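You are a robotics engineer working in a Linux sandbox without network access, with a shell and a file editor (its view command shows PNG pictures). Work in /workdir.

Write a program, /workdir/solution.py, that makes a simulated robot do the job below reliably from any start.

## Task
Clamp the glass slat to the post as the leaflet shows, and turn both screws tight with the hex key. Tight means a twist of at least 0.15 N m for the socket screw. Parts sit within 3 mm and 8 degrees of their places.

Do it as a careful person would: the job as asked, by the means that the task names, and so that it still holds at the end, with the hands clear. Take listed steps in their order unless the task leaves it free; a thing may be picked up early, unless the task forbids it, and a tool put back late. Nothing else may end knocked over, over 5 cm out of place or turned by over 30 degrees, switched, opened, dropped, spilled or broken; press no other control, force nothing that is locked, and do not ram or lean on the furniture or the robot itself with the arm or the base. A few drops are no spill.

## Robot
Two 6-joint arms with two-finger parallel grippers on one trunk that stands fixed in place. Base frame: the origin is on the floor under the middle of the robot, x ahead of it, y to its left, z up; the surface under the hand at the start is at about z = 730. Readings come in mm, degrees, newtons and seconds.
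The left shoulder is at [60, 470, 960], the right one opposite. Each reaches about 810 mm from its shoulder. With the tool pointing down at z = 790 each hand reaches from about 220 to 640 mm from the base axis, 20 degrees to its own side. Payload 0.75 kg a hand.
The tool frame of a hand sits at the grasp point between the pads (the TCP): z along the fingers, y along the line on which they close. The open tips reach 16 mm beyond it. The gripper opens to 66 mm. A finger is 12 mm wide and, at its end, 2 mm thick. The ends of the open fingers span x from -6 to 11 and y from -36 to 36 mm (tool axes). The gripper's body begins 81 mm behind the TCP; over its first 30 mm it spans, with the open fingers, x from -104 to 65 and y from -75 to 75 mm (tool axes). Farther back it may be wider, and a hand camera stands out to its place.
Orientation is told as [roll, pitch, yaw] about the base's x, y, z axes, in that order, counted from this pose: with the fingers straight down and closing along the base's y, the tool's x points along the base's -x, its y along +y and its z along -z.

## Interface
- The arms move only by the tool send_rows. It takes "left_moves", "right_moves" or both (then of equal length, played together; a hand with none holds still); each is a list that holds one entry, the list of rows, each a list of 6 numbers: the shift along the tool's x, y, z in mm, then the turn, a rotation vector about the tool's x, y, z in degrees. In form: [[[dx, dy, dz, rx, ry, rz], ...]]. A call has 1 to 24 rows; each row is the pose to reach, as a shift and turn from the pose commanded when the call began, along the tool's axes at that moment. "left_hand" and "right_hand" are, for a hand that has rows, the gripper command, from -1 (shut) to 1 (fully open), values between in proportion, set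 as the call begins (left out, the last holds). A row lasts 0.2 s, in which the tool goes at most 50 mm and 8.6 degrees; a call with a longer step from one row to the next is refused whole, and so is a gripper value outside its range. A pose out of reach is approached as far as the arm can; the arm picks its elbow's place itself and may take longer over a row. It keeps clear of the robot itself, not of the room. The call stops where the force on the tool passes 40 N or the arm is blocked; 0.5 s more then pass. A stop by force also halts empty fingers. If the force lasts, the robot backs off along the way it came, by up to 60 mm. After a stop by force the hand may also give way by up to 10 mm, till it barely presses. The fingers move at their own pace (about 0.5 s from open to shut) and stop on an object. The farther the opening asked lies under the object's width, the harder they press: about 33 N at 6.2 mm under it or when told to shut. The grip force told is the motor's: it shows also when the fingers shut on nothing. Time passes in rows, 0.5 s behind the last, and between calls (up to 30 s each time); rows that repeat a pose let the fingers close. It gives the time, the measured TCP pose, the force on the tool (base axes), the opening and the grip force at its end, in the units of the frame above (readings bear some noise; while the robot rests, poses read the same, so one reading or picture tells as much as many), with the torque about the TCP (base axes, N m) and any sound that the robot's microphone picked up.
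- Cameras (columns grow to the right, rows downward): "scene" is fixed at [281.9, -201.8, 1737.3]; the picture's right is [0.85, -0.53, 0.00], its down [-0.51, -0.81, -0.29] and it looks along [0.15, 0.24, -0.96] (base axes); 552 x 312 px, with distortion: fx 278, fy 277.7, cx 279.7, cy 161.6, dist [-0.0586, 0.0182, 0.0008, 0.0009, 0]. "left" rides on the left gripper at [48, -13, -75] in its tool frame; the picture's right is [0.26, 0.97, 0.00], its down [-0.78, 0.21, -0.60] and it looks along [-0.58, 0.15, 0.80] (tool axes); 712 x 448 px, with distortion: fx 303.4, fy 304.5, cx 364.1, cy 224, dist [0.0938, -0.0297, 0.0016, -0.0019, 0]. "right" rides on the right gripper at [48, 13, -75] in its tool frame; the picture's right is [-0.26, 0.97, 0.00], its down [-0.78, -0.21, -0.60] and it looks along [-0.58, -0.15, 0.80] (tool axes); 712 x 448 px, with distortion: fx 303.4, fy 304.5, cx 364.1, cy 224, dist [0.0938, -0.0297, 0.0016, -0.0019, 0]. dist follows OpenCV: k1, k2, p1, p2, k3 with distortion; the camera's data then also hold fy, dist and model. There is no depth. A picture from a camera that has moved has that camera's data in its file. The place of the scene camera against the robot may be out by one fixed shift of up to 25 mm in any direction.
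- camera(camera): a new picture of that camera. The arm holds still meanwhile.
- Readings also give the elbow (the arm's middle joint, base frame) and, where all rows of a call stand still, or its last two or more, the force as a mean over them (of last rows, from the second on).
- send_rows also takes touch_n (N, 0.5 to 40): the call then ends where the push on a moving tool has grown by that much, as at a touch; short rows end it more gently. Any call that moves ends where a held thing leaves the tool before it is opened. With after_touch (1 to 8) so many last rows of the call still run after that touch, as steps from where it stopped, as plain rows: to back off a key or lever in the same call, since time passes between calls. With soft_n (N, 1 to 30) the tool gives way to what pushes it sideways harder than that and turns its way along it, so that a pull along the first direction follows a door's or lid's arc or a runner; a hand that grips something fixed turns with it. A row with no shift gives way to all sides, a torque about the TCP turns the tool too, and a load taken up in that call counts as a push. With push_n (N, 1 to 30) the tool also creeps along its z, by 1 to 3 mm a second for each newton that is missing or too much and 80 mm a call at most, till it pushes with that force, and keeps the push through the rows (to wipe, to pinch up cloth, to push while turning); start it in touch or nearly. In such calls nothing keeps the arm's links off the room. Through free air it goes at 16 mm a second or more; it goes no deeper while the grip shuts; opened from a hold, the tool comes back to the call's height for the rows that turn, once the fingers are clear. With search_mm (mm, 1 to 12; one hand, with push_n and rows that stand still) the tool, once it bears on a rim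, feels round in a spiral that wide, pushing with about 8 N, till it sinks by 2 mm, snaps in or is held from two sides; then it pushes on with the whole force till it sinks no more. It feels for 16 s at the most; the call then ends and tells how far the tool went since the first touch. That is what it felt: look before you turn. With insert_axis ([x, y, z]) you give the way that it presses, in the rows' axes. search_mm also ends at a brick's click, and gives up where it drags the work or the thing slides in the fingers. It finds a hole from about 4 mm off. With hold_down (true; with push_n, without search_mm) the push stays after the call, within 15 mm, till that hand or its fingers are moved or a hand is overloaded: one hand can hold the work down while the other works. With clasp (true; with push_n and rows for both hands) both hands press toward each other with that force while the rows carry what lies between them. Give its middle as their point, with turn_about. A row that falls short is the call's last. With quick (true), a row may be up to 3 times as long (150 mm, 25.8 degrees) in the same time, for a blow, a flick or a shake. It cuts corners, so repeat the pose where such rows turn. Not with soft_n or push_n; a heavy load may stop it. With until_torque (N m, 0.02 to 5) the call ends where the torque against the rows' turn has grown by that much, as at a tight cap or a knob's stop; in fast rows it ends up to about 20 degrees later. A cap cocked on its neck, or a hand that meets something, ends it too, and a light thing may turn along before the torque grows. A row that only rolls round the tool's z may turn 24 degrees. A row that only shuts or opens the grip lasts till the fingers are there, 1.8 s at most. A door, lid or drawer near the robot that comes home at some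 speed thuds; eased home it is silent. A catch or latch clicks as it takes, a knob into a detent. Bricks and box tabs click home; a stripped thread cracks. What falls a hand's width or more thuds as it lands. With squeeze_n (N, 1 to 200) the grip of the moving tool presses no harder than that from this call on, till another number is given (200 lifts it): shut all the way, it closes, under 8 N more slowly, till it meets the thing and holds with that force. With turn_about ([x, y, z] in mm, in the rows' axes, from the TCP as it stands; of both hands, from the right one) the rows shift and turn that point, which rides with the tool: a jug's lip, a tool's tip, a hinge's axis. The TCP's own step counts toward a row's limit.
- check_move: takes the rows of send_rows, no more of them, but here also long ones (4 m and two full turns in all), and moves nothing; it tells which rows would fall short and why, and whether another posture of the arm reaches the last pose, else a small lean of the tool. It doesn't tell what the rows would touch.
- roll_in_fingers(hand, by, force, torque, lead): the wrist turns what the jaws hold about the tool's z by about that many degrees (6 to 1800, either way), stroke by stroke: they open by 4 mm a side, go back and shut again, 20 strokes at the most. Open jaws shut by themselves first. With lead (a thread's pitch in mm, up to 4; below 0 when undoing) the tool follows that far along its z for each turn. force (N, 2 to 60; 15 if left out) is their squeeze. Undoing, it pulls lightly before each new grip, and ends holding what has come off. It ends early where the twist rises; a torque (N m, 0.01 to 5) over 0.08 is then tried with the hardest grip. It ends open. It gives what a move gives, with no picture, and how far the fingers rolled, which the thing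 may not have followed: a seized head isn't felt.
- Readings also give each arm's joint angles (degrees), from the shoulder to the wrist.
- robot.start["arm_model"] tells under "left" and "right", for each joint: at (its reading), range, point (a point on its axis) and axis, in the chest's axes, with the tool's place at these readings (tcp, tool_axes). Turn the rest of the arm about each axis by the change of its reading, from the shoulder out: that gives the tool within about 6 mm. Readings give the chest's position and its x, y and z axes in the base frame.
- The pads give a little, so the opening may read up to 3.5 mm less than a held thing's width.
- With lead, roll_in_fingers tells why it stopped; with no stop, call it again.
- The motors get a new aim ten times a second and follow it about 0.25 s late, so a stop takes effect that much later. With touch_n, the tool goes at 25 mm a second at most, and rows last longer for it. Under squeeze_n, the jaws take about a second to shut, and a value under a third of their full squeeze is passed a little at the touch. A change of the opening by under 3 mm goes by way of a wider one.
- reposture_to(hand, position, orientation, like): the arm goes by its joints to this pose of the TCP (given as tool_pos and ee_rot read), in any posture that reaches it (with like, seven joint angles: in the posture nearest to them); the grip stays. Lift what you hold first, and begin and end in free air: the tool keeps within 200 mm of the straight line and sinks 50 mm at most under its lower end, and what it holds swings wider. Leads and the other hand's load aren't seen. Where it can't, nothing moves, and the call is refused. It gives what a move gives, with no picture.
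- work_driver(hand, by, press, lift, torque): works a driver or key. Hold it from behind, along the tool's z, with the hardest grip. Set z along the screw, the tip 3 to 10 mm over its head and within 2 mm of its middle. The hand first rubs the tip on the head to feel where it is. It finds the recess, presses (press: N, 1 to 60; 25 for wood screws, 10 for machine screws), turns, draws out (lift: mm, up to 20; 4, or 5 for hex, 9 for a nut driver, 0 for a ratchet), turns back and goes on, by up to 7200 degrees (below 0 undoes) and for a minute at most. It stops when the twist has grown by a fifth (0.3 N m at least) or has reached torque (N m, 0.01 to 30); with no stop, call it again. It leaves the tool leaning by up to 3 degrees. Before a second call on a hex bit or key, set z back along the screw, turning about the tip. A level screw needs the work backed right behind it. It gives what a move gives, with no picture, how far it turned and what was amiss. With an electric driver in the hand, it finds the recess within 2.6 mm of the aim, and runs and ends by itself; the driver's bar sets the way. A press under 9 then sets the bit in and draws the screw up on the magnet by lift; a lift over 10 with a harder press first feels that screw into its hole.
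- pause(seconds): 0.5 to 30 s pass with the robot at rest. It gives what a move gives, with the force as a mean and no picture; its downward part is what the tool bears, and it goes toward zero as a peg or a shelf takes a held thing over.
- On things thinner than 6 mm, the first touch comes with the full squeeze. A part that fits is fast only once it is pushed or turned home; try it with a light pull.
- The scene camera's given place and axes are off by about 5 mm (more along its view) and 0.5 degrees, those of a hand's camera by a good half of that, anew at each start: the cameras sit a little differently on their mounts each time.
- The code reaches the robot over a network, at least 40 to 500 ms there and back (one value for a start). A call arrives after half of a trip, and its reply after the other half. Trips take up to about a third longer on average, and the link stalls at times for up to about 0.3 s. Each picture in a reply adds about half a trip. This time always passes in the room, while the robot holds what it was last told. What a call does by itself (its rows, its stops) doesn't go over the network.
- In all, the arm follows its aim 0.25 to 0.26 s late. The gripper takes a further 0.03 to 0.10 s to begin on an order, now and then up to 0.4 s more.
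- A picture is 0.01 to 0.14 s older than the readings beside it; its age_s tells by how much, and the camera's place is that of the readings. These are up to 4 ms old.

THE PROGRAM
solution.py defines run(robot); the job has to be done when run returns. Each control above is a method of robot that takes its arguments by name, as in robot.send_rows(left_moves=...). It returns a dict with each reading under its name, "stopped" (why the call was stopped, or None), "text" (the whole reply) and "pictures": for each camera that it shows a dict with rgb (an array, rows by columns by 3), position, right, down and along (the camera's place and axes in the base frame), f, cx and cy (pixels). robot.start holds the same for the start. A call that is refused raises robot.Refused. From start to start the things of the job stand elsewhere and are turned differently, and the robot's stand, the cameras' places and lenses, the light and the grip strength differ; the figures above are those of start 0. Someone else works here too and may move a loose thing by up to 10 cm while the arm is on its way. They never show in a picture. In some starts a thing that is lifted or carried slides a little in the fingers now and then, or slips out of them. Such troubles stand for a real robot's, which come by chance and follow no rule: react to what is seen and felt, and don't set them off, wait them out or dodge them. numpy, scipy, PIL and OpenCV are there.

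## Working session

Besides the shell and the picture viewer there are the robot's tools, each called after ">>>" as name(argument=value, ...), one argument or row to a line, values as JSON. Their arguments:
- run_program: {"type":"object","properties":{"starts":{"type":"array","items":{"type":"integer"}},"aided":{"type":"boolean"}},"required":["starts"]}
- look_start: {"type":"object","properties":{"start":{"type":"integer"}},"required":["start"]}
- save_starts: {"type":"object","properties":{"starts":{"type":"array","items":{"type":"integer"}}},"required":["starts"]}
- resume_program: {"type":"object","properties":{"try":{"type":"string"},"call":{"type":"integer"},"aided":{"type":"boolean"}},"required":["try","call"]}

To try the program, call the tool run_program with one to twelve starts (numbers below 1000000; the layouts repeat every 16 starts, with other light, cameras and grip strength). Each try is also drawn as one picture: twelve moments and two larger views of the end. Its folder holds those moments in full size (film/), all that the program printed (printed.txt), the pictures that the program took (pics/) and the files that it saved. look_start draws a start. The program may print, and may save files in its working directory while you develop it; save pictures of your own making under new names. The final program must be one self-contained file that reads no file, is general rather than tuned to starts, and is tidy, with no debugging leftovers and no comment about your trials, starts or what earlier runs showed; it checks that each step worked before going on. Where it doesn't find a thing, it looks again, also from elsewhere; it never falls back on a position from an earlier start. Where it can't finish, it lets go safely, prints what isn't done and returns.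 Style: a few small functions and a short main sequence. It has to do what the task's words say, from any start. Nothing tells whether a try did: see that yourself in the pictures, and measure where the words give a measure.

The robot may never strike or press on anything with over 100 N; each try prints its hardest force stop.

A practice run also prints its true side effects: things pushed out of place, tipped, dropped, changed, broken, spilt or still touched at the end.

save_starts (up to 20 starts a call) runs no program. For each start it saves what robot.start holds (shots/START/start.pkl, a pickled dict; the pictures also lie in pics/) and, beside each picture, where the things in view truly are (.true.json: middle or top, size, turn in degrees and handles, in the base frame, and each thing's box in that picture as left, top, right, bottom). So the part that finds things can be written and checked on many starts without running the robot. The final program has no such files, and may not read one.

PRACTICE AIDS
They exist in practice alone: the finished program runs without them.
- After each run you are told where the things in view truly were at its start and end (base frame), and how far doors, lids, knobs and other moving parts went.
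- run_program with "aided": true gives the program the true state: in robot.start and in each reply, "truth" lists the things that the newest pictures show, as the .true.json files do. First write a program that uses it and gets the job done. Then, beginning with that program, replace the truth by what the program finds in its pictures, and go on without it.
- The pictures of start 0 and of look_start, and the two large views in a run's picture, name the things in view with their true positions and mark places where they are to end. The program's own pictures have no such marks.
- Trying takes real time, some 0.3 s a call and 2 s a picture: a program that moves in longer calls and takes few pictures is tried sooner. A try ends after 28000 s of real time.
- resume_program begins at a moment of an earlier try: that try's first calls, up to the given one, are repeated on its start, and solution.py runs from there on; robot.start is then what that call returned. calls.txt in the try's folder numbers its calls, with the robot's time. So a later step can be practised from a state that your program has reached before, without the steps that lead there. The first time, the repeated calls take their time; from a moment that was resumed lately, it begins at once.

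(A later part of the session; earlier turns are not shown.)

```bash
cd /workdir; cat src/e_bench.py src/f_things.py
```

```text
from d_arm import *

# ---------------------------------------------------------------- finding the jig, and gauging the arms by it


def parking(arm):
    return hand_at((330, 480 * arm.sign, 990), -20 * arm.sign)


def vantage(arm, point, distance, yaw, lean=0.0):
    """A pose within reach from which the hand's camera has the point just short of the fingertips."""
    for more in range(0, 60, 5):
        T = hand_at(point, yaw, lean + more, arm.mount[:3, 3] + distance * unit(np.array([-0.33, 0.09 * arm.sign, 1])))
        if arm.strain(T) < 0:
            return T
    return None


def rough_jig(view):
    """Where the jig's plate covers the most orange and the least of anything else that is lit; or None."""
    votes = np.where(view.tint(is_orange), 1.0, -0.5 * (view.rgb.max(2) > 90) * view.free).astype(np.float32)
    best, grid = (1500, None), square(440, 4)
    for yaw in range(-20, 21, 2):
        points = carry(flat(500, 0, BOARD + 18, yaw), grid)
        plan = view.sample(votes, view.project(points).reshape(221, 221, 2))
        score = cv2.boxFilter(plan, -1, (43, 73), normalize=False)
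        best = max(best, (score.max() * 3, flat(*points[score.argmax(), :2], BOARD, yaw)), key=lambda one: one[0])
    return best[1]


def sight_jig(view, guess, shift, degrees, others=()):
    """The jig's pose as the view has it, starting from the outline of its orange plate."""
    doubt, plate = swing(guess, view.camera, *[shift] * 3, *[degrees] * 3), view.only(view.tint(is_orange))
    rough, _ = plate.fit(PLATE, guess, doubt, others, (30, 20, 14, 9), plate.sweep(PLATE, guess, others, 60))
    return view.best_fit(JIG, guess, doubt, (rough, guess), others)


class Gauge:
    """Sights of the jig (arm, joints, the jig from the camera, which of its poses), and the arms' errors that they tell."""

    FAR = [(-20, 30, *stance) for stance in ((10, 10, 330), (45, 0, 290), (85, 5, 300), (55, 25, 260), (-20, 15, 280),
                                             (25, -10, 250), (70, 15, 330), (0, 25, 300), (35, 10, 350))]
    NEAR = [(-20, 0, 10, 0, 290), (-170, 0, 5, 0, 280), (-130, 90, 40, 0, 250), (40, -40, -30, 0, 250), (0, -40, 85, 0, 260),
            (0, 0, -120, 0, 280), (-130, -70, -25, 0, 260), (30, 50, 30, 0, 270)]

    def __init__(self, arms):
        self.mounts, self.jigs, self.sights = {arm: arm.mount for arm in arms}, [], []

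    def solve(self):
        """Set the arms' errors, the cameras' tilts and the jig's poses so that all sights agree."""
        usual = np.r_[[0.6, 0.4, 0.5, 2.5, 2.5, 2.5, 4, 4, 4, 0.25, 0.25, 0.15] * 2, [50, 50, 5] * len(self.jigs)]
        values, arms, rough = 0 * usual, list(self.mounts), self.jigs
        for turn_number in range(8):
            for arm, own in zip(arms, values[:24].reshape(2, 12)):
                arm.error, arm.mount = own[:9], pose(TIP, turn(own[9:], 1)) @ pose(-TIP) @ self.mounts[arm]
            self.jigs = [moved(T, (x, y, 0, 0, 0, yaw)) for T, (x, y, yaw) in zip(rough, values[24:].reshape(-1, 3))]
            slopes, misses = [np.diag(1 / usual)], [-values / usual]
            for arm, q, seen, which in self.sights:
                tool, jig, slope, first = arm.place(q), self.jigs[which], np.zeros((6, len(usual))), 12 * arms.index(arm)
                tilts = np.c_[np.radians(np.cross(tool[:3, :3].T, jig[:3, 3] - carry(tool, TIP))), tool[:3, :3].T].T
                slope[:, first:first + 12] = np.c_[arm.slopes(q, jig[:3, 3]), np.eye(6)[:, :3], tilts]
                slope[:, 24 + 3 * which:27 + 3 * which] = -np.eye(6)[:, [0, 1, 5]]
                miss, noise = twist(tool @ arm.mount @ seen, jig), np.repeat([0.3, 0.1], 3)
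                noise = noise * (1 + (turn_number > 2) * (miss / noise / 2) ** 2) ** 0.25
                slopes.append(slope / noise[:, None])
                misses.append(miss / noise)
            values = values + np.linalg.lstsq(np.vstack(slopes), np.concatenate(misses), rcond=None)[0]

    def look_round(self, arm, stances):
        """Look at the jig from the stances (x, y, yaw, lean, distance); tell how many sights that gave."""
        known = 0
        for x, y, yaw, lean, distance in stances:
            stand = vantage(arm, carry(self.jigs[-1], (x, y * arm.sign, 18)), distance, -yaw * arm.sign, lean)
            if stand is None or known >= 6:
                continue
            arm.move(stand)
            view = arm.look()
            seen, found = sight_jig(view, self.jigs[-1], *((5, 1.5) if known else (10, 4)))
            if found < 0.62 and not self.sights and rough_jig(view) is not None:
                self.jigs[-1] = rough_jig(view)
                seen, found = sight_jig(view, self.jigs[-1], 10, 4)
            dbg(arm.side, found, twist(self.jigs[-1], seen))  #DBG
            if found > 0.62:
                self.sights.append((arm, arm.q, inv(view.camera) @ seen, len(self.jigs) - 1))
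                self.solve()
                known += 1
        return known


def calibrate(robot, arms):
    """Find the jig, and gauge both arms by it."""
    drive({arm: arm.route(moved(arm.tool, (0, 0, max(0, 1000 - arm.tool[2, 3]))), parking(arm)) for arm in arms})
    gauge, jig = Gauge(arms), rough_jig(View(robot.camera(camera="scene")["pictures"]["scene"]))
    if jig is None:
        raise Trouble("the jig is not to be seen")
    gauge.jigs.append(jig)
    for arm in arms:
        if gauge.look_round(arm, Gauge.FAR) < 4:
            raise Trouble(f"the {arm.side} camera cannot make out the jig")
        arm.move(parking(arm))
    return gauge
from e_bench import *

# ---------------------------------------------------------------- the things on the bench, and finding them


class Thing:
    """haunts: where to look first, from the jig. grips: (point for the fingertips, hand's yaw, width), in the thing's
    frame. period: the turn after which it looks the same (0: round). level: its height over the board as laid out.
    sure: the share of its edges that proves it. weight: in N."""

    def __init__(self, name, shape, colour, haunts=(), grips=(), period=360, level=0.0, sure=0.55, weight=0.0, rest=pose()):
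        self.name, self.shape, self.colour, self.haunts, self.grips = name, shape, colour, haunts, grips
        self.period, self.level, self.sure, self.weight, self.rest = period, level, sure, weight, rest
        self.place = self.origin = None
        self.misses = 0                                     # how often a grip on it has failed
        self.rocks = {KEY: 0.07, COVER: 4}.get(shape, 1)    # how well the hand's camera tells its tilt in the hand
        self.rise = 2.5 if shape in (PAD, COVER) else 0.12  # the same for its height

    @property
    def middle(self):
        return carry(self.place, self.shape.middle)

    @property
    def fallen(self):
        return bool(tilt_of(self.place) > 60)

    @property
    def slack(self):
        """How much wider than the thing the fingers come down."""
        return 11 if self.fallen else 18

    def turned(self, T):
        """The poses in which the thing is just as it is at T; one that has fallen may be stood up in any turn."""
        if tilt_of(T) > 60:
            return [T, T @ pose((0, 0, 25), turn(X, 180))][:1 + (self.shape is PIN)]
        return [T @ flat(0, 0, 0, yaw) for yaw in range(0, 360, 15 if self.fallen else self.period or 15)]

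    def rests(self, spot, step, lying=False):
        """The poses in which it can stand, or else lie, with its middle over the spot."""
        rest, period = (LYING[self.shape][0], 360) if lying else (self.rest, self.period or 1)
        rest = moved(rest, -carry(rest, self.shape.middle) * (1, 1, 0))
        return [flat(*spot, yaw) @ rest for yaw in range(0, period, step)]

    def grasps(self, leans):
        """The tool's poses, in the thing's frame, that take it as it lies now, each with the width of the grip."""
        rest, grips = pose(), self.grips
        if self.fallen:
            rest, grips = LYING[self.shape]
            grips = [grip for x, yaw, width in grips for grip in around((x, 0, 1.2), width, (yaw, yaw + 180))]
        return [(inv(rest) @ hand_at(point + (0, 0, 4.5 * abs(np.sin(np.radians(lean)))), yaw, lean), width)
                for point, yaw, width in grips for lean in leans]

    def doubt(self, shift, askew=False):
        """The spread of its pose, where it lies and is known to within shift."""
        rise, tilt = (4, 8) if askew else (self.rise, 0.05)
        return spread(shift, shift, rise, tilt, tilt, min(6, 100 * shift / self.shape.radius))


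ACROSS = (90, 270)


def around(point, width, yaws=(0, 180)):
    return [(np.array(point, float), yaw, width) for yaw in yaws]


class Bench:
    def __init__(self, robot):
        self.robot, self.arms = robot, [Arm(robot, "left"), Arm(robot, "right")]
        self.left, self.right = self.arms
        self.left.other, self.right.other = self.right, self.left
        self.gauge = self.key_turn = None
        self.home = self.board = None                       # the jig's pose at the start, and the same riding on the board
        right = [(-170, -190), (-170, -330), (-170, -40), (-110, -260), (-230, -260), (-190, -110), (-60, -350)]
        left = [(70, 270), (50, 380), (-110, 380), (110, 330), (-40, 300), (120, 220), (-190, 390)]
        self.jig = Thing("jig", JIG, is_reddish, [(0, 0)], sure=0.5)
        self.rack = Thing("rack", RACK, is_wood, [(-196, -266)],
                          [grip for y in range(-50, 51, 25) for grip in around((0, y, 2.5), 28, ACROSS)], 180)
        self.ridges = [Thing("ridge", RIDGE, is_wood, [(x, 315)], around((0, 0, 0), 36) + around((0, 0, 0), 8, ACROSS), 180)
                       for x in (-67, 21)]
        self.rests = Thing("rests", RESTS, is_wood, [(0, 0)])
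        self.stand = Thing("key's stand", STAND, is_wood, [(-10, -250)], period=90, sure=0.45)
        self.key = Thing("key", KEY, is_yellow, [(-10, -250)], around((0, -TIP[0], 87), 18, [90]), 180, sure=0.45, weight=0.5)
        self.post = Thing("post", POST, is_grey, [(-165, -10), (-165, -70), (-165, 50)], around((0, 0, 14), 40, ACROSS), weight=8)
        self.glass = Thing("glass", GLASS, is_green, [(-125, 215)],
                           around((0, 0, -1), 58, ACROSS) + around((0, 0, 1.5), 58, ACROSS), 360, 12, 0.5, 2.4)
        self.pins = [Thing("pin", PIN, is_yellow, right, around((0, 0, 12), 8, [0]), 0, sure=0.68) for _ in CLAMPS]
        self.screws = [Thing("screw", SCREW, is_dark, right, around((0, 0, 24.5), 13, [0]), 0, sure=0.65) for _ in CLAMPS]
        self.pads = [Thing("pad", PAD, is_dark, [(-160, 315)], around((0, 0, 1.8), 40, [0]), 180, 8, 0.7) for _ in CLAMPS]
        self.covers = [Thing("cover", COVER, is_grey, left, around((-8, 0, 7), 44) + around((-16.5, 0, 7), 57, ACROSS),
                             sure=0.5, weight=1, rest=pose((0, 0, 1.7), turn(Y, -7.4))) for _ in CLAMPS]
        self.things = [self.jig, self.rests, self.rack, *self.ridges, self.stand, self.key, self.post, self.glass,
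                       *self.pins, *self.screws, *self.pads, *self.covers]

    def besides(self, *things):
        return [other for other in self.things if other.place is not None and other not in things]

    def shift(self, motion, *but):
        """Note that the board has moved so, with all that is on it."""
        for thing in self.besides(*but):
            if self.ground(thing.middle) == BOARD:
                thing.place = motion @ thing.place
        self.board = motion @ self.board

    def ground(self, point):
        """The height of what lies under the point: the board, the table or the floor."""
        (x, y, _), (ahead, aside, _) = (carry(inv(frame), point) for frame in (self.board, self.home))
        return BOARD if -270 < x < 130 and abs(y) < 430 else TABLE if ahead > -270 and aside < 610 else 0

    def buried(self, point, thing, margin=0.0):
        """Whether the point is in the ground or in some other thing, or within margin beside one."""
        return point[2] < self.ground(point) or any(other.shape.holds(other.place, point, margin) for other in self.besides(thing))

    def vacant(self, thing, T):
        """Whether the thing could be at T, for all that is known of the others."""
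        middle, hosts = carry(T, thing.shape.middle), {KEY: self.stand, STAND: self.key, SCREW: self.rack}
        core = np.vstack([middle, middle + 0.7 * (carry(T, thing.shape.skin) - middle)])
        return not any(other.shape.holds(other.place, core) or np.linalg.norm(other.middle - middle) < 12 * (other.shape is thing.shape)
                       for other in self.besides(thing, hosts.get(thing.shape), self.rests, *self.ridges))

    def screens(self, thing):
        """What may hide the thing."""
        return [(other.shape, other.place) for other in self.besides(thing)]

    def crowd(self, *things):
        """Points on all known things but these."""
        return np.vstack([carry(other.place, other.shape.points) for other in self.besides(*things)])

    # ------------------------------------------------------------ moving clear of things

    def clearance(self, tool, opening, points, load=None, gap=0):
        """How far the hand, and a load (shape, pose in the hand), stay from the points and from the board."""
        x, y, z = carry(inv(tool), points).T
        back, y = TIP[2] - z, abs(y)
        parts = [(-back, back - 100, -1.2 - 0.36 * back - x, x - 8.5 - 0.2 * back, y - opening / 2 - 2.3 - 0.42 * back, gap / 2 - y),
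                 (96 - back, back - 200, -104 - x, x - 65, y - 75), (68 - back, back - 130, 20 - x, x - 76, y - 38)]
        corners = [(-104, 75, -81), (-104, -75, -81), (65, 75, -81), (65, -75, -81), (76, 38, -53), (76, -38, -53)]
        least = min(min(np.max(part, 0).min() for part in parts), carry(tool, corners)[:, 2].min() - BOARD)
        if load:
            shape, held = load
            inside = abs(carry(inv(tool @ held), points) - shape.middle) - (shape.high - shape.low) / 2
            least = min(least, inside.max(1).min())
        return least

    def travel(self, arm, goal, opening=None):
        """Go to goal, with the other hand out of the way."""
        if not arm.other.cargo:
            self.park(arm.other)
        self.hop(arm, goal, opening)

    def park(self, arm):
        if np.linalg.norm(arm.miss(parking(arm))[:3]) > 60:
            self.hop(arm, parking(arm))

    def hop(self, arm, goal, opening=None):
        """Go up, across at a height that clears everything, and down to goal."""
        start, thing, points = arm.tool, arm.cargo, self.crowd(arm.cargo)
        first, last = arm.q, arm.solve(goal)
        hang = carry(start, TIP)[2] - carry(thing.place, thing.shape.points)[:, 2].min() if thing else 0
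        for level in np.arange(BOARD + 50 + hang, 1000, 15):
            a, b = (moved(T, (0, 0, max(0, level - carry(T, TIP)[2]))) for T in (start, goal))
            way = [pose(a[:3, 3] + share * (b - a)[:3, 3], arm.place(first + share * (last - first))[:3, :3])
                   for share in np.linspace(0, 1, 20)]
            if min(self.clearance(T, 66, points, thing and (thing.shape, arm.held)) for T in way) > (26 if thing else 18):
                break
        pace = 28 - 2 * arm.load[2] if thing else 45
        if a[2, 3] > start[2, 3] + 3:
            arm.move(a, pace=pace / 2)
        arm.move(b, b, goal, pace=pace, opening=opening)

    # ------------------------------------------------------------ looking

    def behold(self, point, distance, number=0, arms=None):
        """A view of the point from the arm that is nearer; each number gives another side."""
        points = self.crowd()
        for arm in sorted(arms or self.arms, key=lambda arm: np.linalg.norm(point - arm.shoulder)):
            bearing = np.degrees(np.arctan2(*(point - arm.shoulder)[1::-1]))
            for back in range(0, 200, 25):
                stand = vantage(arm, point, distance + back, bearing * 0.6 + (0, 40, -40, 80, -80)[number % 5], 8)
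                if stand is not None and self.clearance(stand, 66, points) > 20:
                    self.travel(arm, stand, opening=66)
                    return arm.look()
        return None

    def judge(self, view, thing, guess, doubt, start=None, reaches=(8, 6, 4, 3, 2, 2)):
        """The thing's pose near guess, and how well the view bears it out."""
        T, share = view.fit(thing.shape, guess, doubt, self.screens(thing), reaches, start)
        skin = carry(T, thing.shape.skin)
        skin = view.project(skin[view.open_to(skin, self.screens(thing))])
        skin = skin[view.shows(skin)]
        coloured = len(skin) == 0 or view.sample(np.float32(view.tint(thing.colour)), skin).mean() > 0.3
        return T, share * coloured

    def locate(self, view, thing, guess, shift):
        """The same for a thing that lies as at guess but for about shift, tried from many starts."""
        doubt = thing.doubt(shift)
        starts = [moved(guess, offset) for offset in square(1.5 * shift + 1.5, 1.5 + thing.shape.radius / 50 + shift / 3)]
        starts.append(view.sweep(thing.shape, guess, self.screens(thing), 6 * shift))
        ray = unit(carry(guess, thing.shape.middle) - view.camera[:3, 3])
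        starts += [moved(starts[-1], depth * ray) for depth in (-9, -4.5, 4.5, 9) if thing.rise > 1]
        fits = [view.fit(thing.shape, guess, doubt, self.screens(thing), (5, 3, 2), start) for start in starts]
        start = max(fits, key=lambda fit: fit[1] - 0.01 * np.sum((fit[0] - guess)[:2, 3] ** 2) / shift ** 2)[0]
        return self.judge(view, thing, guess, doubt, start, (4, 3, 2, 2))

    def guesses(self, view, thing, middle, reach, level, lying):
        """A dozen distinct rough poses in which the thing could rest at that level."""
        rests, found = thing.rests((0, 0, level), int(np.clip(500 / thing.shape.radius, 4, 12)), lying), []
        for guess in view.scan(thing.shape, rests, middle, reach, view.tint(thing.colour)):
            skin, foot = carry(guess, thing.shape.skin), np.r_[carry(guess, thing.shape.middle)[:2], level]
            borne = level == BOARD + thing.level > BOARD or self.buried(foot - Z, thing, thing.shape.radius / 3)
            if borne and level >= self.ground(foot) and self.vacant(thing, guess) and all(
                    np.linalg.norm(skin - carry(T, thing.shape.skin), axis=1).max() > 9 for T in found):
                found.append(guess)
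            if len(found) == 12:
                break
        return found

    def recognise(self, view, thing, middle, reach, stances, decoys=()):
        """The best pose for the thing that the view offers near middle, and its merit; stances: (level, lying)."""
        best, reaches = (None, 0.0), (9, 7, 5, 4, 3, 2, 2)[2 * (thing.shape.radius < 60):]
        if view is None:
            return best
        others = self.screens(thing)
        view = view.without([(SLAB, self.board), *others])
        for level, lying in stances:
            for guess in self.guesses(view, thing, middle, reach, level, lying):
                for askew in (False, True)[:1 + (thing.shape is COVER or len(stances) > 1 and bool(lying or thing.period))]:
                    T, merit = self.judge(view, thing, guess, thing.doubt(6, askew), reaches=reaches)
                    shown = view.open_to(view.edges_of(thing.shape, T)[0], others, 3).sum()
                    shown /= max(1, len(view.edges_of(thing.shape, T, through=True)[0]))
                    merit -= 0.08 * askew + 0.02 * max(0, abs(T[2, 3] - guess[2, 3]) - 4)
                    merit -= 0.1 * sum(np.linalg.norm(carry(T, thing.shape.middle) - decoy) < 15 for decoy in decoys)
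                    best = max(best, (T, merit * min(1, shown / 0.6)), key=lambda one: one[1])
        return best

    def search(self, thing, spots, stances):
        """Look for the thing at the spots in turn, and from nearer by where it seems to be; tell whether it is found."""
        last, decoys = thing.place, []
        for number, spot in enumerate(spots):
            side = sum(np.allclose(spot, earlier) for earlier in spots[:number])
            far = self.behold(spot, 240 + thing.shape.radius * 0.6, side)
            T, merit = self.recognise(far, thing, spot, 150, stances, decoys)
            dbg("find", thing.name, number, merit, None if T is None else T[:3, 3]); far and snap(far, [] if T is None else [(thing.shape, T)])  #DBG
            if merit > thing.sure - 0.12:
                thing.place = T
                decoys.append(thing.middle)
                near = self.behold(thing.middle, 150 + thing.shape.radius, side + 1 + number % 2)
                T, merit = self.recognise(near, thing, thing.middle, 0 if thing.period == 0 else 60, stances)
                dbg("  close", merit, None if T is None else (T[:3, 3], round(yaw_of(T)), round(tilt_of(T)), self.locate(far, thing, T, 2)[1])); near and snap(near, [] if T is None else [(thing.shape, T)])  #DBG
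                if merit > thing.sure and self.locate(far, thing, T, 2)[1] > thing.sure - 0.15:
                    thing.place = T
                    return True
                thing.place = last
        return False

    def haunts(self, thing):
        return [carry(self.board, (x, y, 15)) for x, y in thing.haunts] * 2

    def spot(self, thing):
        """Look for the thing where and as it is laid out; tell whether it is there."""
        return self.search(thing, self.haunts(thing), [(BOARD + thing.level, False)])

    def find(self, thing):
        """Look for the thing however it lies: where it was last, where it belongs, and then all over the board and beyond."""
        levels, spots = {BOARD + thing.level, TABLE, BOARD, BOARD + 18}, self.haunts(thing)
        if thing.place is None:
            spots[:0] = [carry(self.home, (150, y, 0)) for y in (270, 370) * 2 if thing.shape is COVER]
        elif self.refit(self.behold(thing.middle, 150 + thing.shape.radius, 1), thing, 3, thing.sure - 0.15):
            return
        else:
            levels |= {BOARD + top for top in (28, 38, 42, 58) if self.post.shape.gap(self.post.place, thing.middle[None]) < 40}
            spots[:0] = [np.r_[thing.middle[:2], BOARD + 15]] * 3
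        spots += [carry(self.board, (x, y, 15)) for x in (-190, 0, 170) for y in (0, -170, 170, -340, 340)]
        if not self.search(thing, spots, [(level, lying) for level in levels for lying in {False, thing.shape in LYING}]):
            raise Trouble(f"the {thing.name} is not to be found")

    def refit(self, view, thing, shift, least=0.37):
        """Update the pose of a thing that should be within about shift of its place; tell whether it is."""
        if view is None:
            return False
        T, merit = self.locate(view, thing, thing.place, shift)
        dbg("refit", thing.name, merit, twist(thing.place, T)[[0, 1, 2, 5]]); snap(view, [(thing.shape, T, self.screens(thing))])  #DBG
        if merit > least:
            thing.place = T
        return merit > least
```

```bash
cd /workdir; cat src/g_handle.py
```

```text
from f_things import *

# ---------------------------------------------------------------- picking up and putting down

STEEP = (33, 36, 39)                                        # leans at which to take a fallen thing, so as to stand it up


def raised(T, height):
    return moved(T, (0, 0, height))


def ease(bench, arm, tool, width, more, points):
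    """A cost for this pose of the hand: infinite where it is out of reach or runs into something."""
    strain = arm.strain(tool)
    room = bench.clearance(tool, min(66, width + more), points, gap=width) if strain < 0 else 0
    return np.inf if room < 1.5 else 0.5 * max(0, strain + 25) + 3 * max(0, 10 - room) + 0.03 * abs(arm.solve(tool)[5])


def plan(bench, arm, thing, goals, leans=(0, 8, -8, 16, -16, 24, -24)):
    """The best (pose of the thing, tool pose in its frame, the one of the goals to set it at, width of the grip), or None."""
    points, options = bench.crowd(thing), [(np.inf,)]
    for number, (grip, width) in enumerate(thing.grasps(leans)):
        if any(bench.buried(carry(thing.place @ grip, TIP + (0, side * (width / 2 + 3), 0.5)), thing) for side in (-1, 1)):
            continue
        first, last = (min(((ease(bench, arm, T @ grip, width, more, points), T) for T in places), key=lambda one: one[0])
                       for places, more in ((thing.turned(thing.place), thing.slack), (goals, 6)))
        lean = 180 - tilt_of(last[1] @ grip)
        if lean < 60:
            options.append((first[0] + last[0] + lean + width * (not thing.fallen) + number / 10, first[1], grip, last[1], width))
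    return min(options, key=lambda one: one[0])[1:] or None


def home_in(arm, goal, across=1.2, along=1.5, spot=TIP, tries=5, degrees=1.5):
    """Correct until the tool's spot is that near its goal."""
    for attempt in range(tries + 3):
        miss = arm.miss(goal, spot)
        worst = max(np.hypot(*miss[:2]) / across, abs(miss[2]) / along, np.linalg.norm(miss[3:]) / degrees)
        if worst < 1 or attempt >= tries and np.hypot(*miss[:2]) < 2 * across:
            return
        arm.shift(0.85 * arm.correction(goal, spot, np.array([across, across, along, *[degrees] * 3]) / 3), 3)


def reach_for(bench, arm, thing, grip, width):
    """Bring the open fingers down around the thing, following it by sight."""
    opening = min(66, width + thing.slack)
    tall = carry(thing.place, thing.shape.points)[:, 2].max() - carry(thing.place @ grip, TIP)[2]
    bench.travel(arm, raised(thing.place @ grip, tall + 40), opening=opening)
    for shift, height in ((3, tall + 8), (1.2, 1)):
        if not bench.refit(arm.look(), thing, shift, max(0.33, thing.sure - 0.2)):
            raise Mishap(f"the {thing.name} is not where it was")
        if height == 1:
            home_in(arm, raised(thing.place @ grip, tall + 5), min(2.5, (opening - width) / 6), 3)
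        arm.move(raised(thing.place @ grip, height), pace=8 if height > 1 else 4)
    home_in(arm, thing.place @ grip, *((0.8, 1.3, TIP, 7, 0.7) if thing.shape is KEY else (1.5, 1.3)))
    if thing.fallen or thing.shape is RIDGE:                # so low that the fingertips have to be on the board
        arm.anchor()
        bear_down(arm, 0.5)
    dbg("reach", thing.name, arm.miss(thing.place @ grip))  #DBG


def close_on(arm, thing, width):
    arm.grip(0, squeeze_n=12)
    arm.grip(0, squeeze_n=200)
    dbg("  width", arm.width, width)  #DBG
    if not width - 4.5 < arm.width < width + 2.5:
        raise Mishap(f"the {thing.name} is not in the hand")
    arm.hold(thing, thing.place)
    arm.span = arm.width


def sight_held(arm, view, shift, shifts, slides, slack=0.0):
    """Fit the held thing from starts that far along the fingers' width, and slid that far out of them."""
    thing, across = arm.cargo, arm.tool[:3, 1]
    tips = flat(*carry(arm.tool, TIP), np.degrees(np.arctan2(-across[0], across[1])))
    free, fits = thing.rise > 1, []
    doubt = shift, 0.3, max(thing.rise, slack), 0.4 * min(1, thing.rocks), max(0.7, 2 * slack / (1 + free)) * thing.rocks, 0.6
    for slid in slides:
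        guess = raised(thing.place, -slid)
        starts = [tips @ pose((x, 0, z), turn(Y, pitch)) @ inv(tips) @ guess for x in shifts
                  for z in (0, -3.5, 3.5)[:1 + 2 * free] for pitch in (0, -6, 6)[:1 + 2 * (thing.shape is COVER)]]
        fits.append(view.best_fit(thing.shape, guess, swing(guess, tips, *doubt), starts, (), (12, 8, 6, 4, 3, 2, 2)[not free:]))
    return max(fits, key=lambda fit: fit[1])


def take(bench, arm, thing, grip, width, rise=25, leeway=2.5):
    """Pick the thing up, gripping it anew where it sits farther than leeway from its place in the hand."""
    reach_for(bench, arm, thing, grip, width)
    thing.origin = thing.place
    for attempt in range(3):
        close_on(arm, thing, width)
        arm.held[1, 3] = inv(grip)[1, 3]                    # the fingers centre it, and turn a fallen one their way
        if thing.fallen:
            arm.held = moved(inv(grip), inv(grip)[:3, :3] @ (inv(arm.held)[:3, 3] - grip[:3, 3]) * (-1, 0, -1))
        thing.place, view = arm.tool @ arm.held, arm.look()
        T, merit = sight_held(arm, view, 1.2, (0, -1.5, 1.5, -3, 3), [0])
        dbg("  gripped", merit, twist(arm.held, inv(arm.tool) @ T), (inv(arm.tool) @ T - inv(grip))[:3, 3]); snap(view, [(thing.shape, T)])  #DBG
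        arm.hold(thing, T)
        if attempt == 2 or thing.fallen or abs((arm.held - inv(grip))[0, 3]) < leeway:
            break
        arm.cargo = None
        arm.grip(min(66, width + 12))
        home_in(arm, thing.place @ grip, 0.6 * leeway, 1.3)
    arm.load, goal = thing.weight * Z, raised(arm.tool, rise)
    for _ in range(3):
        arm.move(goal, pace=6)
        dbg("  lift", arm.miss(goal))  #DBG
        if arm.miss(goal)[2] < 10:
            return
    raise Mishap(f"the {thing.name} does not come up")


def check_hold(bench, arm, view, shift=0.3):
    """See how the thing sits in the hand now: much as before, unless it has plainly slid or turned."""
    thing = arm.cargo
    if arm.width < arm.span - 3:
        raise Mishap(f"the {thing.name} has left the hand")
    T, merit = sight_held(arm, view, shift, [0], range(0, 25, 8 if thing.rise > 1 else 4), 2)
    fits = [sight_held(arm, view, shift, (0, -2, 2)[:1 + 2 * (thing.rise > 1)], [0]), (T, merit - 0.08)]
    T, merit = max(fits, key=lambda fit: fit[1])
    dbg("hold", thing.name, fits[0][1], merit, arm.width, twist(arm.held, inv(arm.tool) @ T)); snap(view, [(thing.shape, T), (POST, bench.post.place, bench.screens(bench.post))], "h")  #DBG
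    if merit > 0.3:
        arm.hold(thing, T)


def let_go(bench, arm, rise=45):
    """Take the strain off the arm, open the fingers as far as there is room and draw them off upward."""
    points, arm.cargo, arm.load = bench.crowd(arm.cargo), None, 0 * Z
    arm.send([arm.q] * 2)
    arm.slacken()
    openings = [min(66, arm.width + more) for more in (26, 18, 12)]
    arm.grip(next((opening for opening in openings if bench.clearance(arm.tool, opening, points, gap=arm.width) > 1), min(66, arm.width + 8)))
    dbg("  open", arm.width, arm.force, arm.tool[:3, 3])  #DBG
    goal = raised(arm.tool, rise)
    arm.move(goal, pace=5)
    dbg("  off", arm.miss(goal))  #DBG


def bear_down(arm, degrees):
    """Lower the hand by the shoulder alone, which presses without sliding."""
    arm.shift(degrees * SHOULDER, 4)


def wiggle(arm, tool, spot, radius, rock=0.0):
    """With the wrist, spiral the held spot out and in again round its goal, rocking it a little about the vertical."""
    steer = np.linalg.pinv(arm.slopes(arm.q, carry(arm.tool, spot))[[0, 1, 5], 3:])
    angles = np.arange(1, 23) * np.pi / 4
    sweep = np.c_[np.cos(angles), np.sin(angles), 0.3 * np.sin(1.6 * angles)] * abs(np.sin(angles / 5.5))[:, None] ** 0.7
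    centre = arm.miss(tool, spot)[[0, 1, 5]].clip(-3, 3)
    arm.send([arm.aim + np.r_[0, 0, 0, steer @ (centre + radius * one)] + ROLL * rock * np.sin(angle * 4 / 11)
              for one, angle in zip(sweep, angles)])
    arm.heading[3:] = 0


def feel_in(arm, tool, spot, mouth, rock=0.0):
    """From just over a mouth that high above the tool's goal, press lightly and wiggle; give how deep the thing went."""
    hover = raised(tool, mouth + 2)
    drift = arm.slopes(arm.q, carry(tool, spot))[:3, 1]
    hover = moved(hover, drift * (1, 1, 0) * 2 / drift[2])
    arm.move(hover, pace=3)
    home_in(arm, hover, 0.9, 1.5, spot, 3, 0.8)
    dbg("  hover", arm.miss(hover, spot))  #DBG
    bear_down(arm, 1.0 + 0.13 * arm.load[2] + 0.12 * -arm.miss(hover, spot)[2])
    for radius in (2.2, 3.2, 4.4, 0):
        dbg("  feel", radius, arm.miss(raised(tool, mouth), spot), arm.force)  #DBG
        depth = arm.miss(raised(tool, mouth), spot)[2]
        if depth > 0.6 * min(mouth, 8) or not radius:
            return depth
        wiggle(arm, tool, spot, radius, rock)
        if depth > 1.2:
            bear_down(arm, 0.3)


def push_home(arm, tool, spot):
    """Follow the thing down to its seat; give the height that is left."""
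    for _ in range(4):
        left = -arm.miss(tool, spot)[2]
        arm.send(arm.route(raised(tool, max(0, left - 8)), pace=2))
        bear_down(arm, 0.6)
        dbg("  home", arm.miss(tool, spot), arm.force)  #DBG
        if -arm.miss(tool, spot)[2] < 0.8 or left + arm.miss(tool, spot)[2] < 0.5:
            break
    return -arm.miss(tool, spot)[2]


def present(bench, arm, base, where, height, aside=0.0, doubt=0.3):
    """Bring the held thing that high over its place (where, in the base's frame), looking at both on the way;
    give the tool's pose that will set it there."""
    def tool(height):
        return base.place @ flat(aside, 0, height) @ where @ inv(arm.held)

    bench.travel(arm, tool(height + 22))
    for last in (False, True):
        view = arm.look()
        check_hold(bench, arm, view, doubt)
        bench.refit(view, base, 1)
        if not last:
            arm.move(tool(height), pace=6)
    return base.place @ where @ inv(arm.held)


def seat(bench, arm, base, where, mouth):
    """Bring the held thing to its place on the base, in through a mouth that high."""
    thing = arm.cargo
    for attempt in range(4):
        tool = present(bench, arm, base, where, *((24, -5) if thing.shape is COVER else (mouth + 10, 0)), 1.5 if attempt else 0.3)
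        spot = arm.held[:3, 3]
        if thing.shape is COVER:                            # down beside the post's tube first
            arm.move(moved(tool, base.place[:3, :3] @ (-5, 0, 10)), pace=4)
        depth = feel_in(arm, tool, spot, mouth)
        if depth > min(2.5, mouth / 2) and push_home(arm, tool, spot) < np.clip(0.4 * mouth, 2, 5):
            return
        if thing.period == 0 and depth <= 2.5:
            arm.hold(thing, raised(thing.place, depth))
        arm.move(raised(arm.tool, mouth + 10 + arm.miss(tool)[2]), pace=4)
    raise Mishap(f"the {thing.name} does not go in")


def set_down(bench, arm, goal):
    """Stand the held thing at goal, on something flat, and let go."""
    bench.travel(arm, raised(goal @ inv(arm.held), 30))
    check_hold(bench, arm, arm.look(), 1.5)
    tool, spot = goal @ inv(arm.held), arm.held[:3, 3]
    arm.move(raised(tool, 3), pace=4)
    home_in(arm, raised(tool, 3), 2, 1.5, spot, 4)
    push_home(arm, tool, spot)
    let_go(bench, arm)


def put_back(bench, arm):
    """Return the held thing to where it was taken from, and the key to its stand."""
    thing = arm.cargo
    if thing is bench.key and tilt_of(thing.origin) < 60:
        bench.stand.place = flat(*thing.origin[:3, 3], yaw_of(bench.stand.place))
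        thing.origin = flat(*thing.origin[:3, 3], yaw_of(thing.origin) + wrap(yaw_of(bench.board) + bench.key_turn - yaw_of(thing.origin), 180))
        seat(bench, arm, bench.stand, inv(bench.stand.place) @ thing.origin, 45)
        let_go(bench, arm, 70)
    else:
        set_down(bench, arm, thing.origin)


def empty_hands(bench):
    """Put back what a hand still carries, and draw the hands off the work."""
    for arm in bench.arms:
        for attempt in range(4):
            try:
                if arm.cargo and arm.cargo.origin is not None and arm.width > arm.span - 3 and attempt < 3:
                    put_back(bench, arm)
                elif arm.cargo or carry(arm.tool, TIP)[2] < BOARD + 120:
                    let_go(bench, arm, 60)
                break
            except Mishap:
                dbg("MISHAP in recovery")  #DBG
                continue


def persist(bench, thing, step, *args):
    """Do a step with a thing; after a mishap, let go, find the thing again and start over."""
    for attempt in range(6):
        try:
            if attempt or thing.place is None:
                bench.find(thing)
            return step(bench, thing, *args)
        except Mishap as mishap:
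            dbg("MISHAP", mishap)  #DBG
            reason = mishap
            empty_hands(bench)
    raise Trouble(str(reason))


def free_places(bench, arm, thing, motion):
    """Poses for the thing on a free part of the board that will be handy for the left hand after the motion."""
    spots = [carry(bench.board, (x, y, 0)) for x in range(-230, 91, 20) for y in range(-370, 381, 20)]
    spots = [spot for spot in spots if 330 < np.linalg.norm((carry(motion, spot) - bench.left.shoulder)[:2]) < 550 and all(
        other.shape.gap(other.place, spot[None]) > min(60, thing.shape.radius) + 22 for other in bench.besides(thing))]
    spots.sort(key=lambda spot: np.linalg.norm(spot - thing.middle) + np.linalg.norm(spot - arm.shoulder))
    if not thing.fallen:
        return [T for spot in spots[:9:2] for T in thing.rests(spot, 30)]
    points, (grip, width) = bench.crowd(thing), thing.grasps([STEEP[1]])[0]         # a leaning hand has to take it from there
    costs = [(ease(bench, bench.left, T @ grip, width, 40, points), T) for spot in spots[:150:3] for T in thing.rests(spot, 30, True)]
    return [T for cost, T in sorted(costs, key=lambda one: one[0])[:12] if cost < np.inf]


def relocate(bench, thing, motion=pose()):
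    """Move the thing to where it is easier to take; a fallen pin is stood on top of the post if it can be."""
    for arm, stand_up in [(bench.left, True)] * (thing.fallen and thing.shape is PIN) + [(arm, False) for arm in bench.arms]:
        if stand_up:
            goals, leans = [T for y in (90, 0) for T in thing.turned(bench.post.place @ flat(0, y, 40))], STEEP
        else:
            goals, leans = free_places(bench, arm, thing, motion), range(-48, 49, 4)
        way = goals and plan(bench, arm, thing, goals, leans)
        if way:
            thing.place, grip, goal, width = way
            take(bench, arm, thing, grip, width)
            return set_down(bench, arm, goal)
    raise Trouble(f"no grip serves to move the {thing.name}")
```

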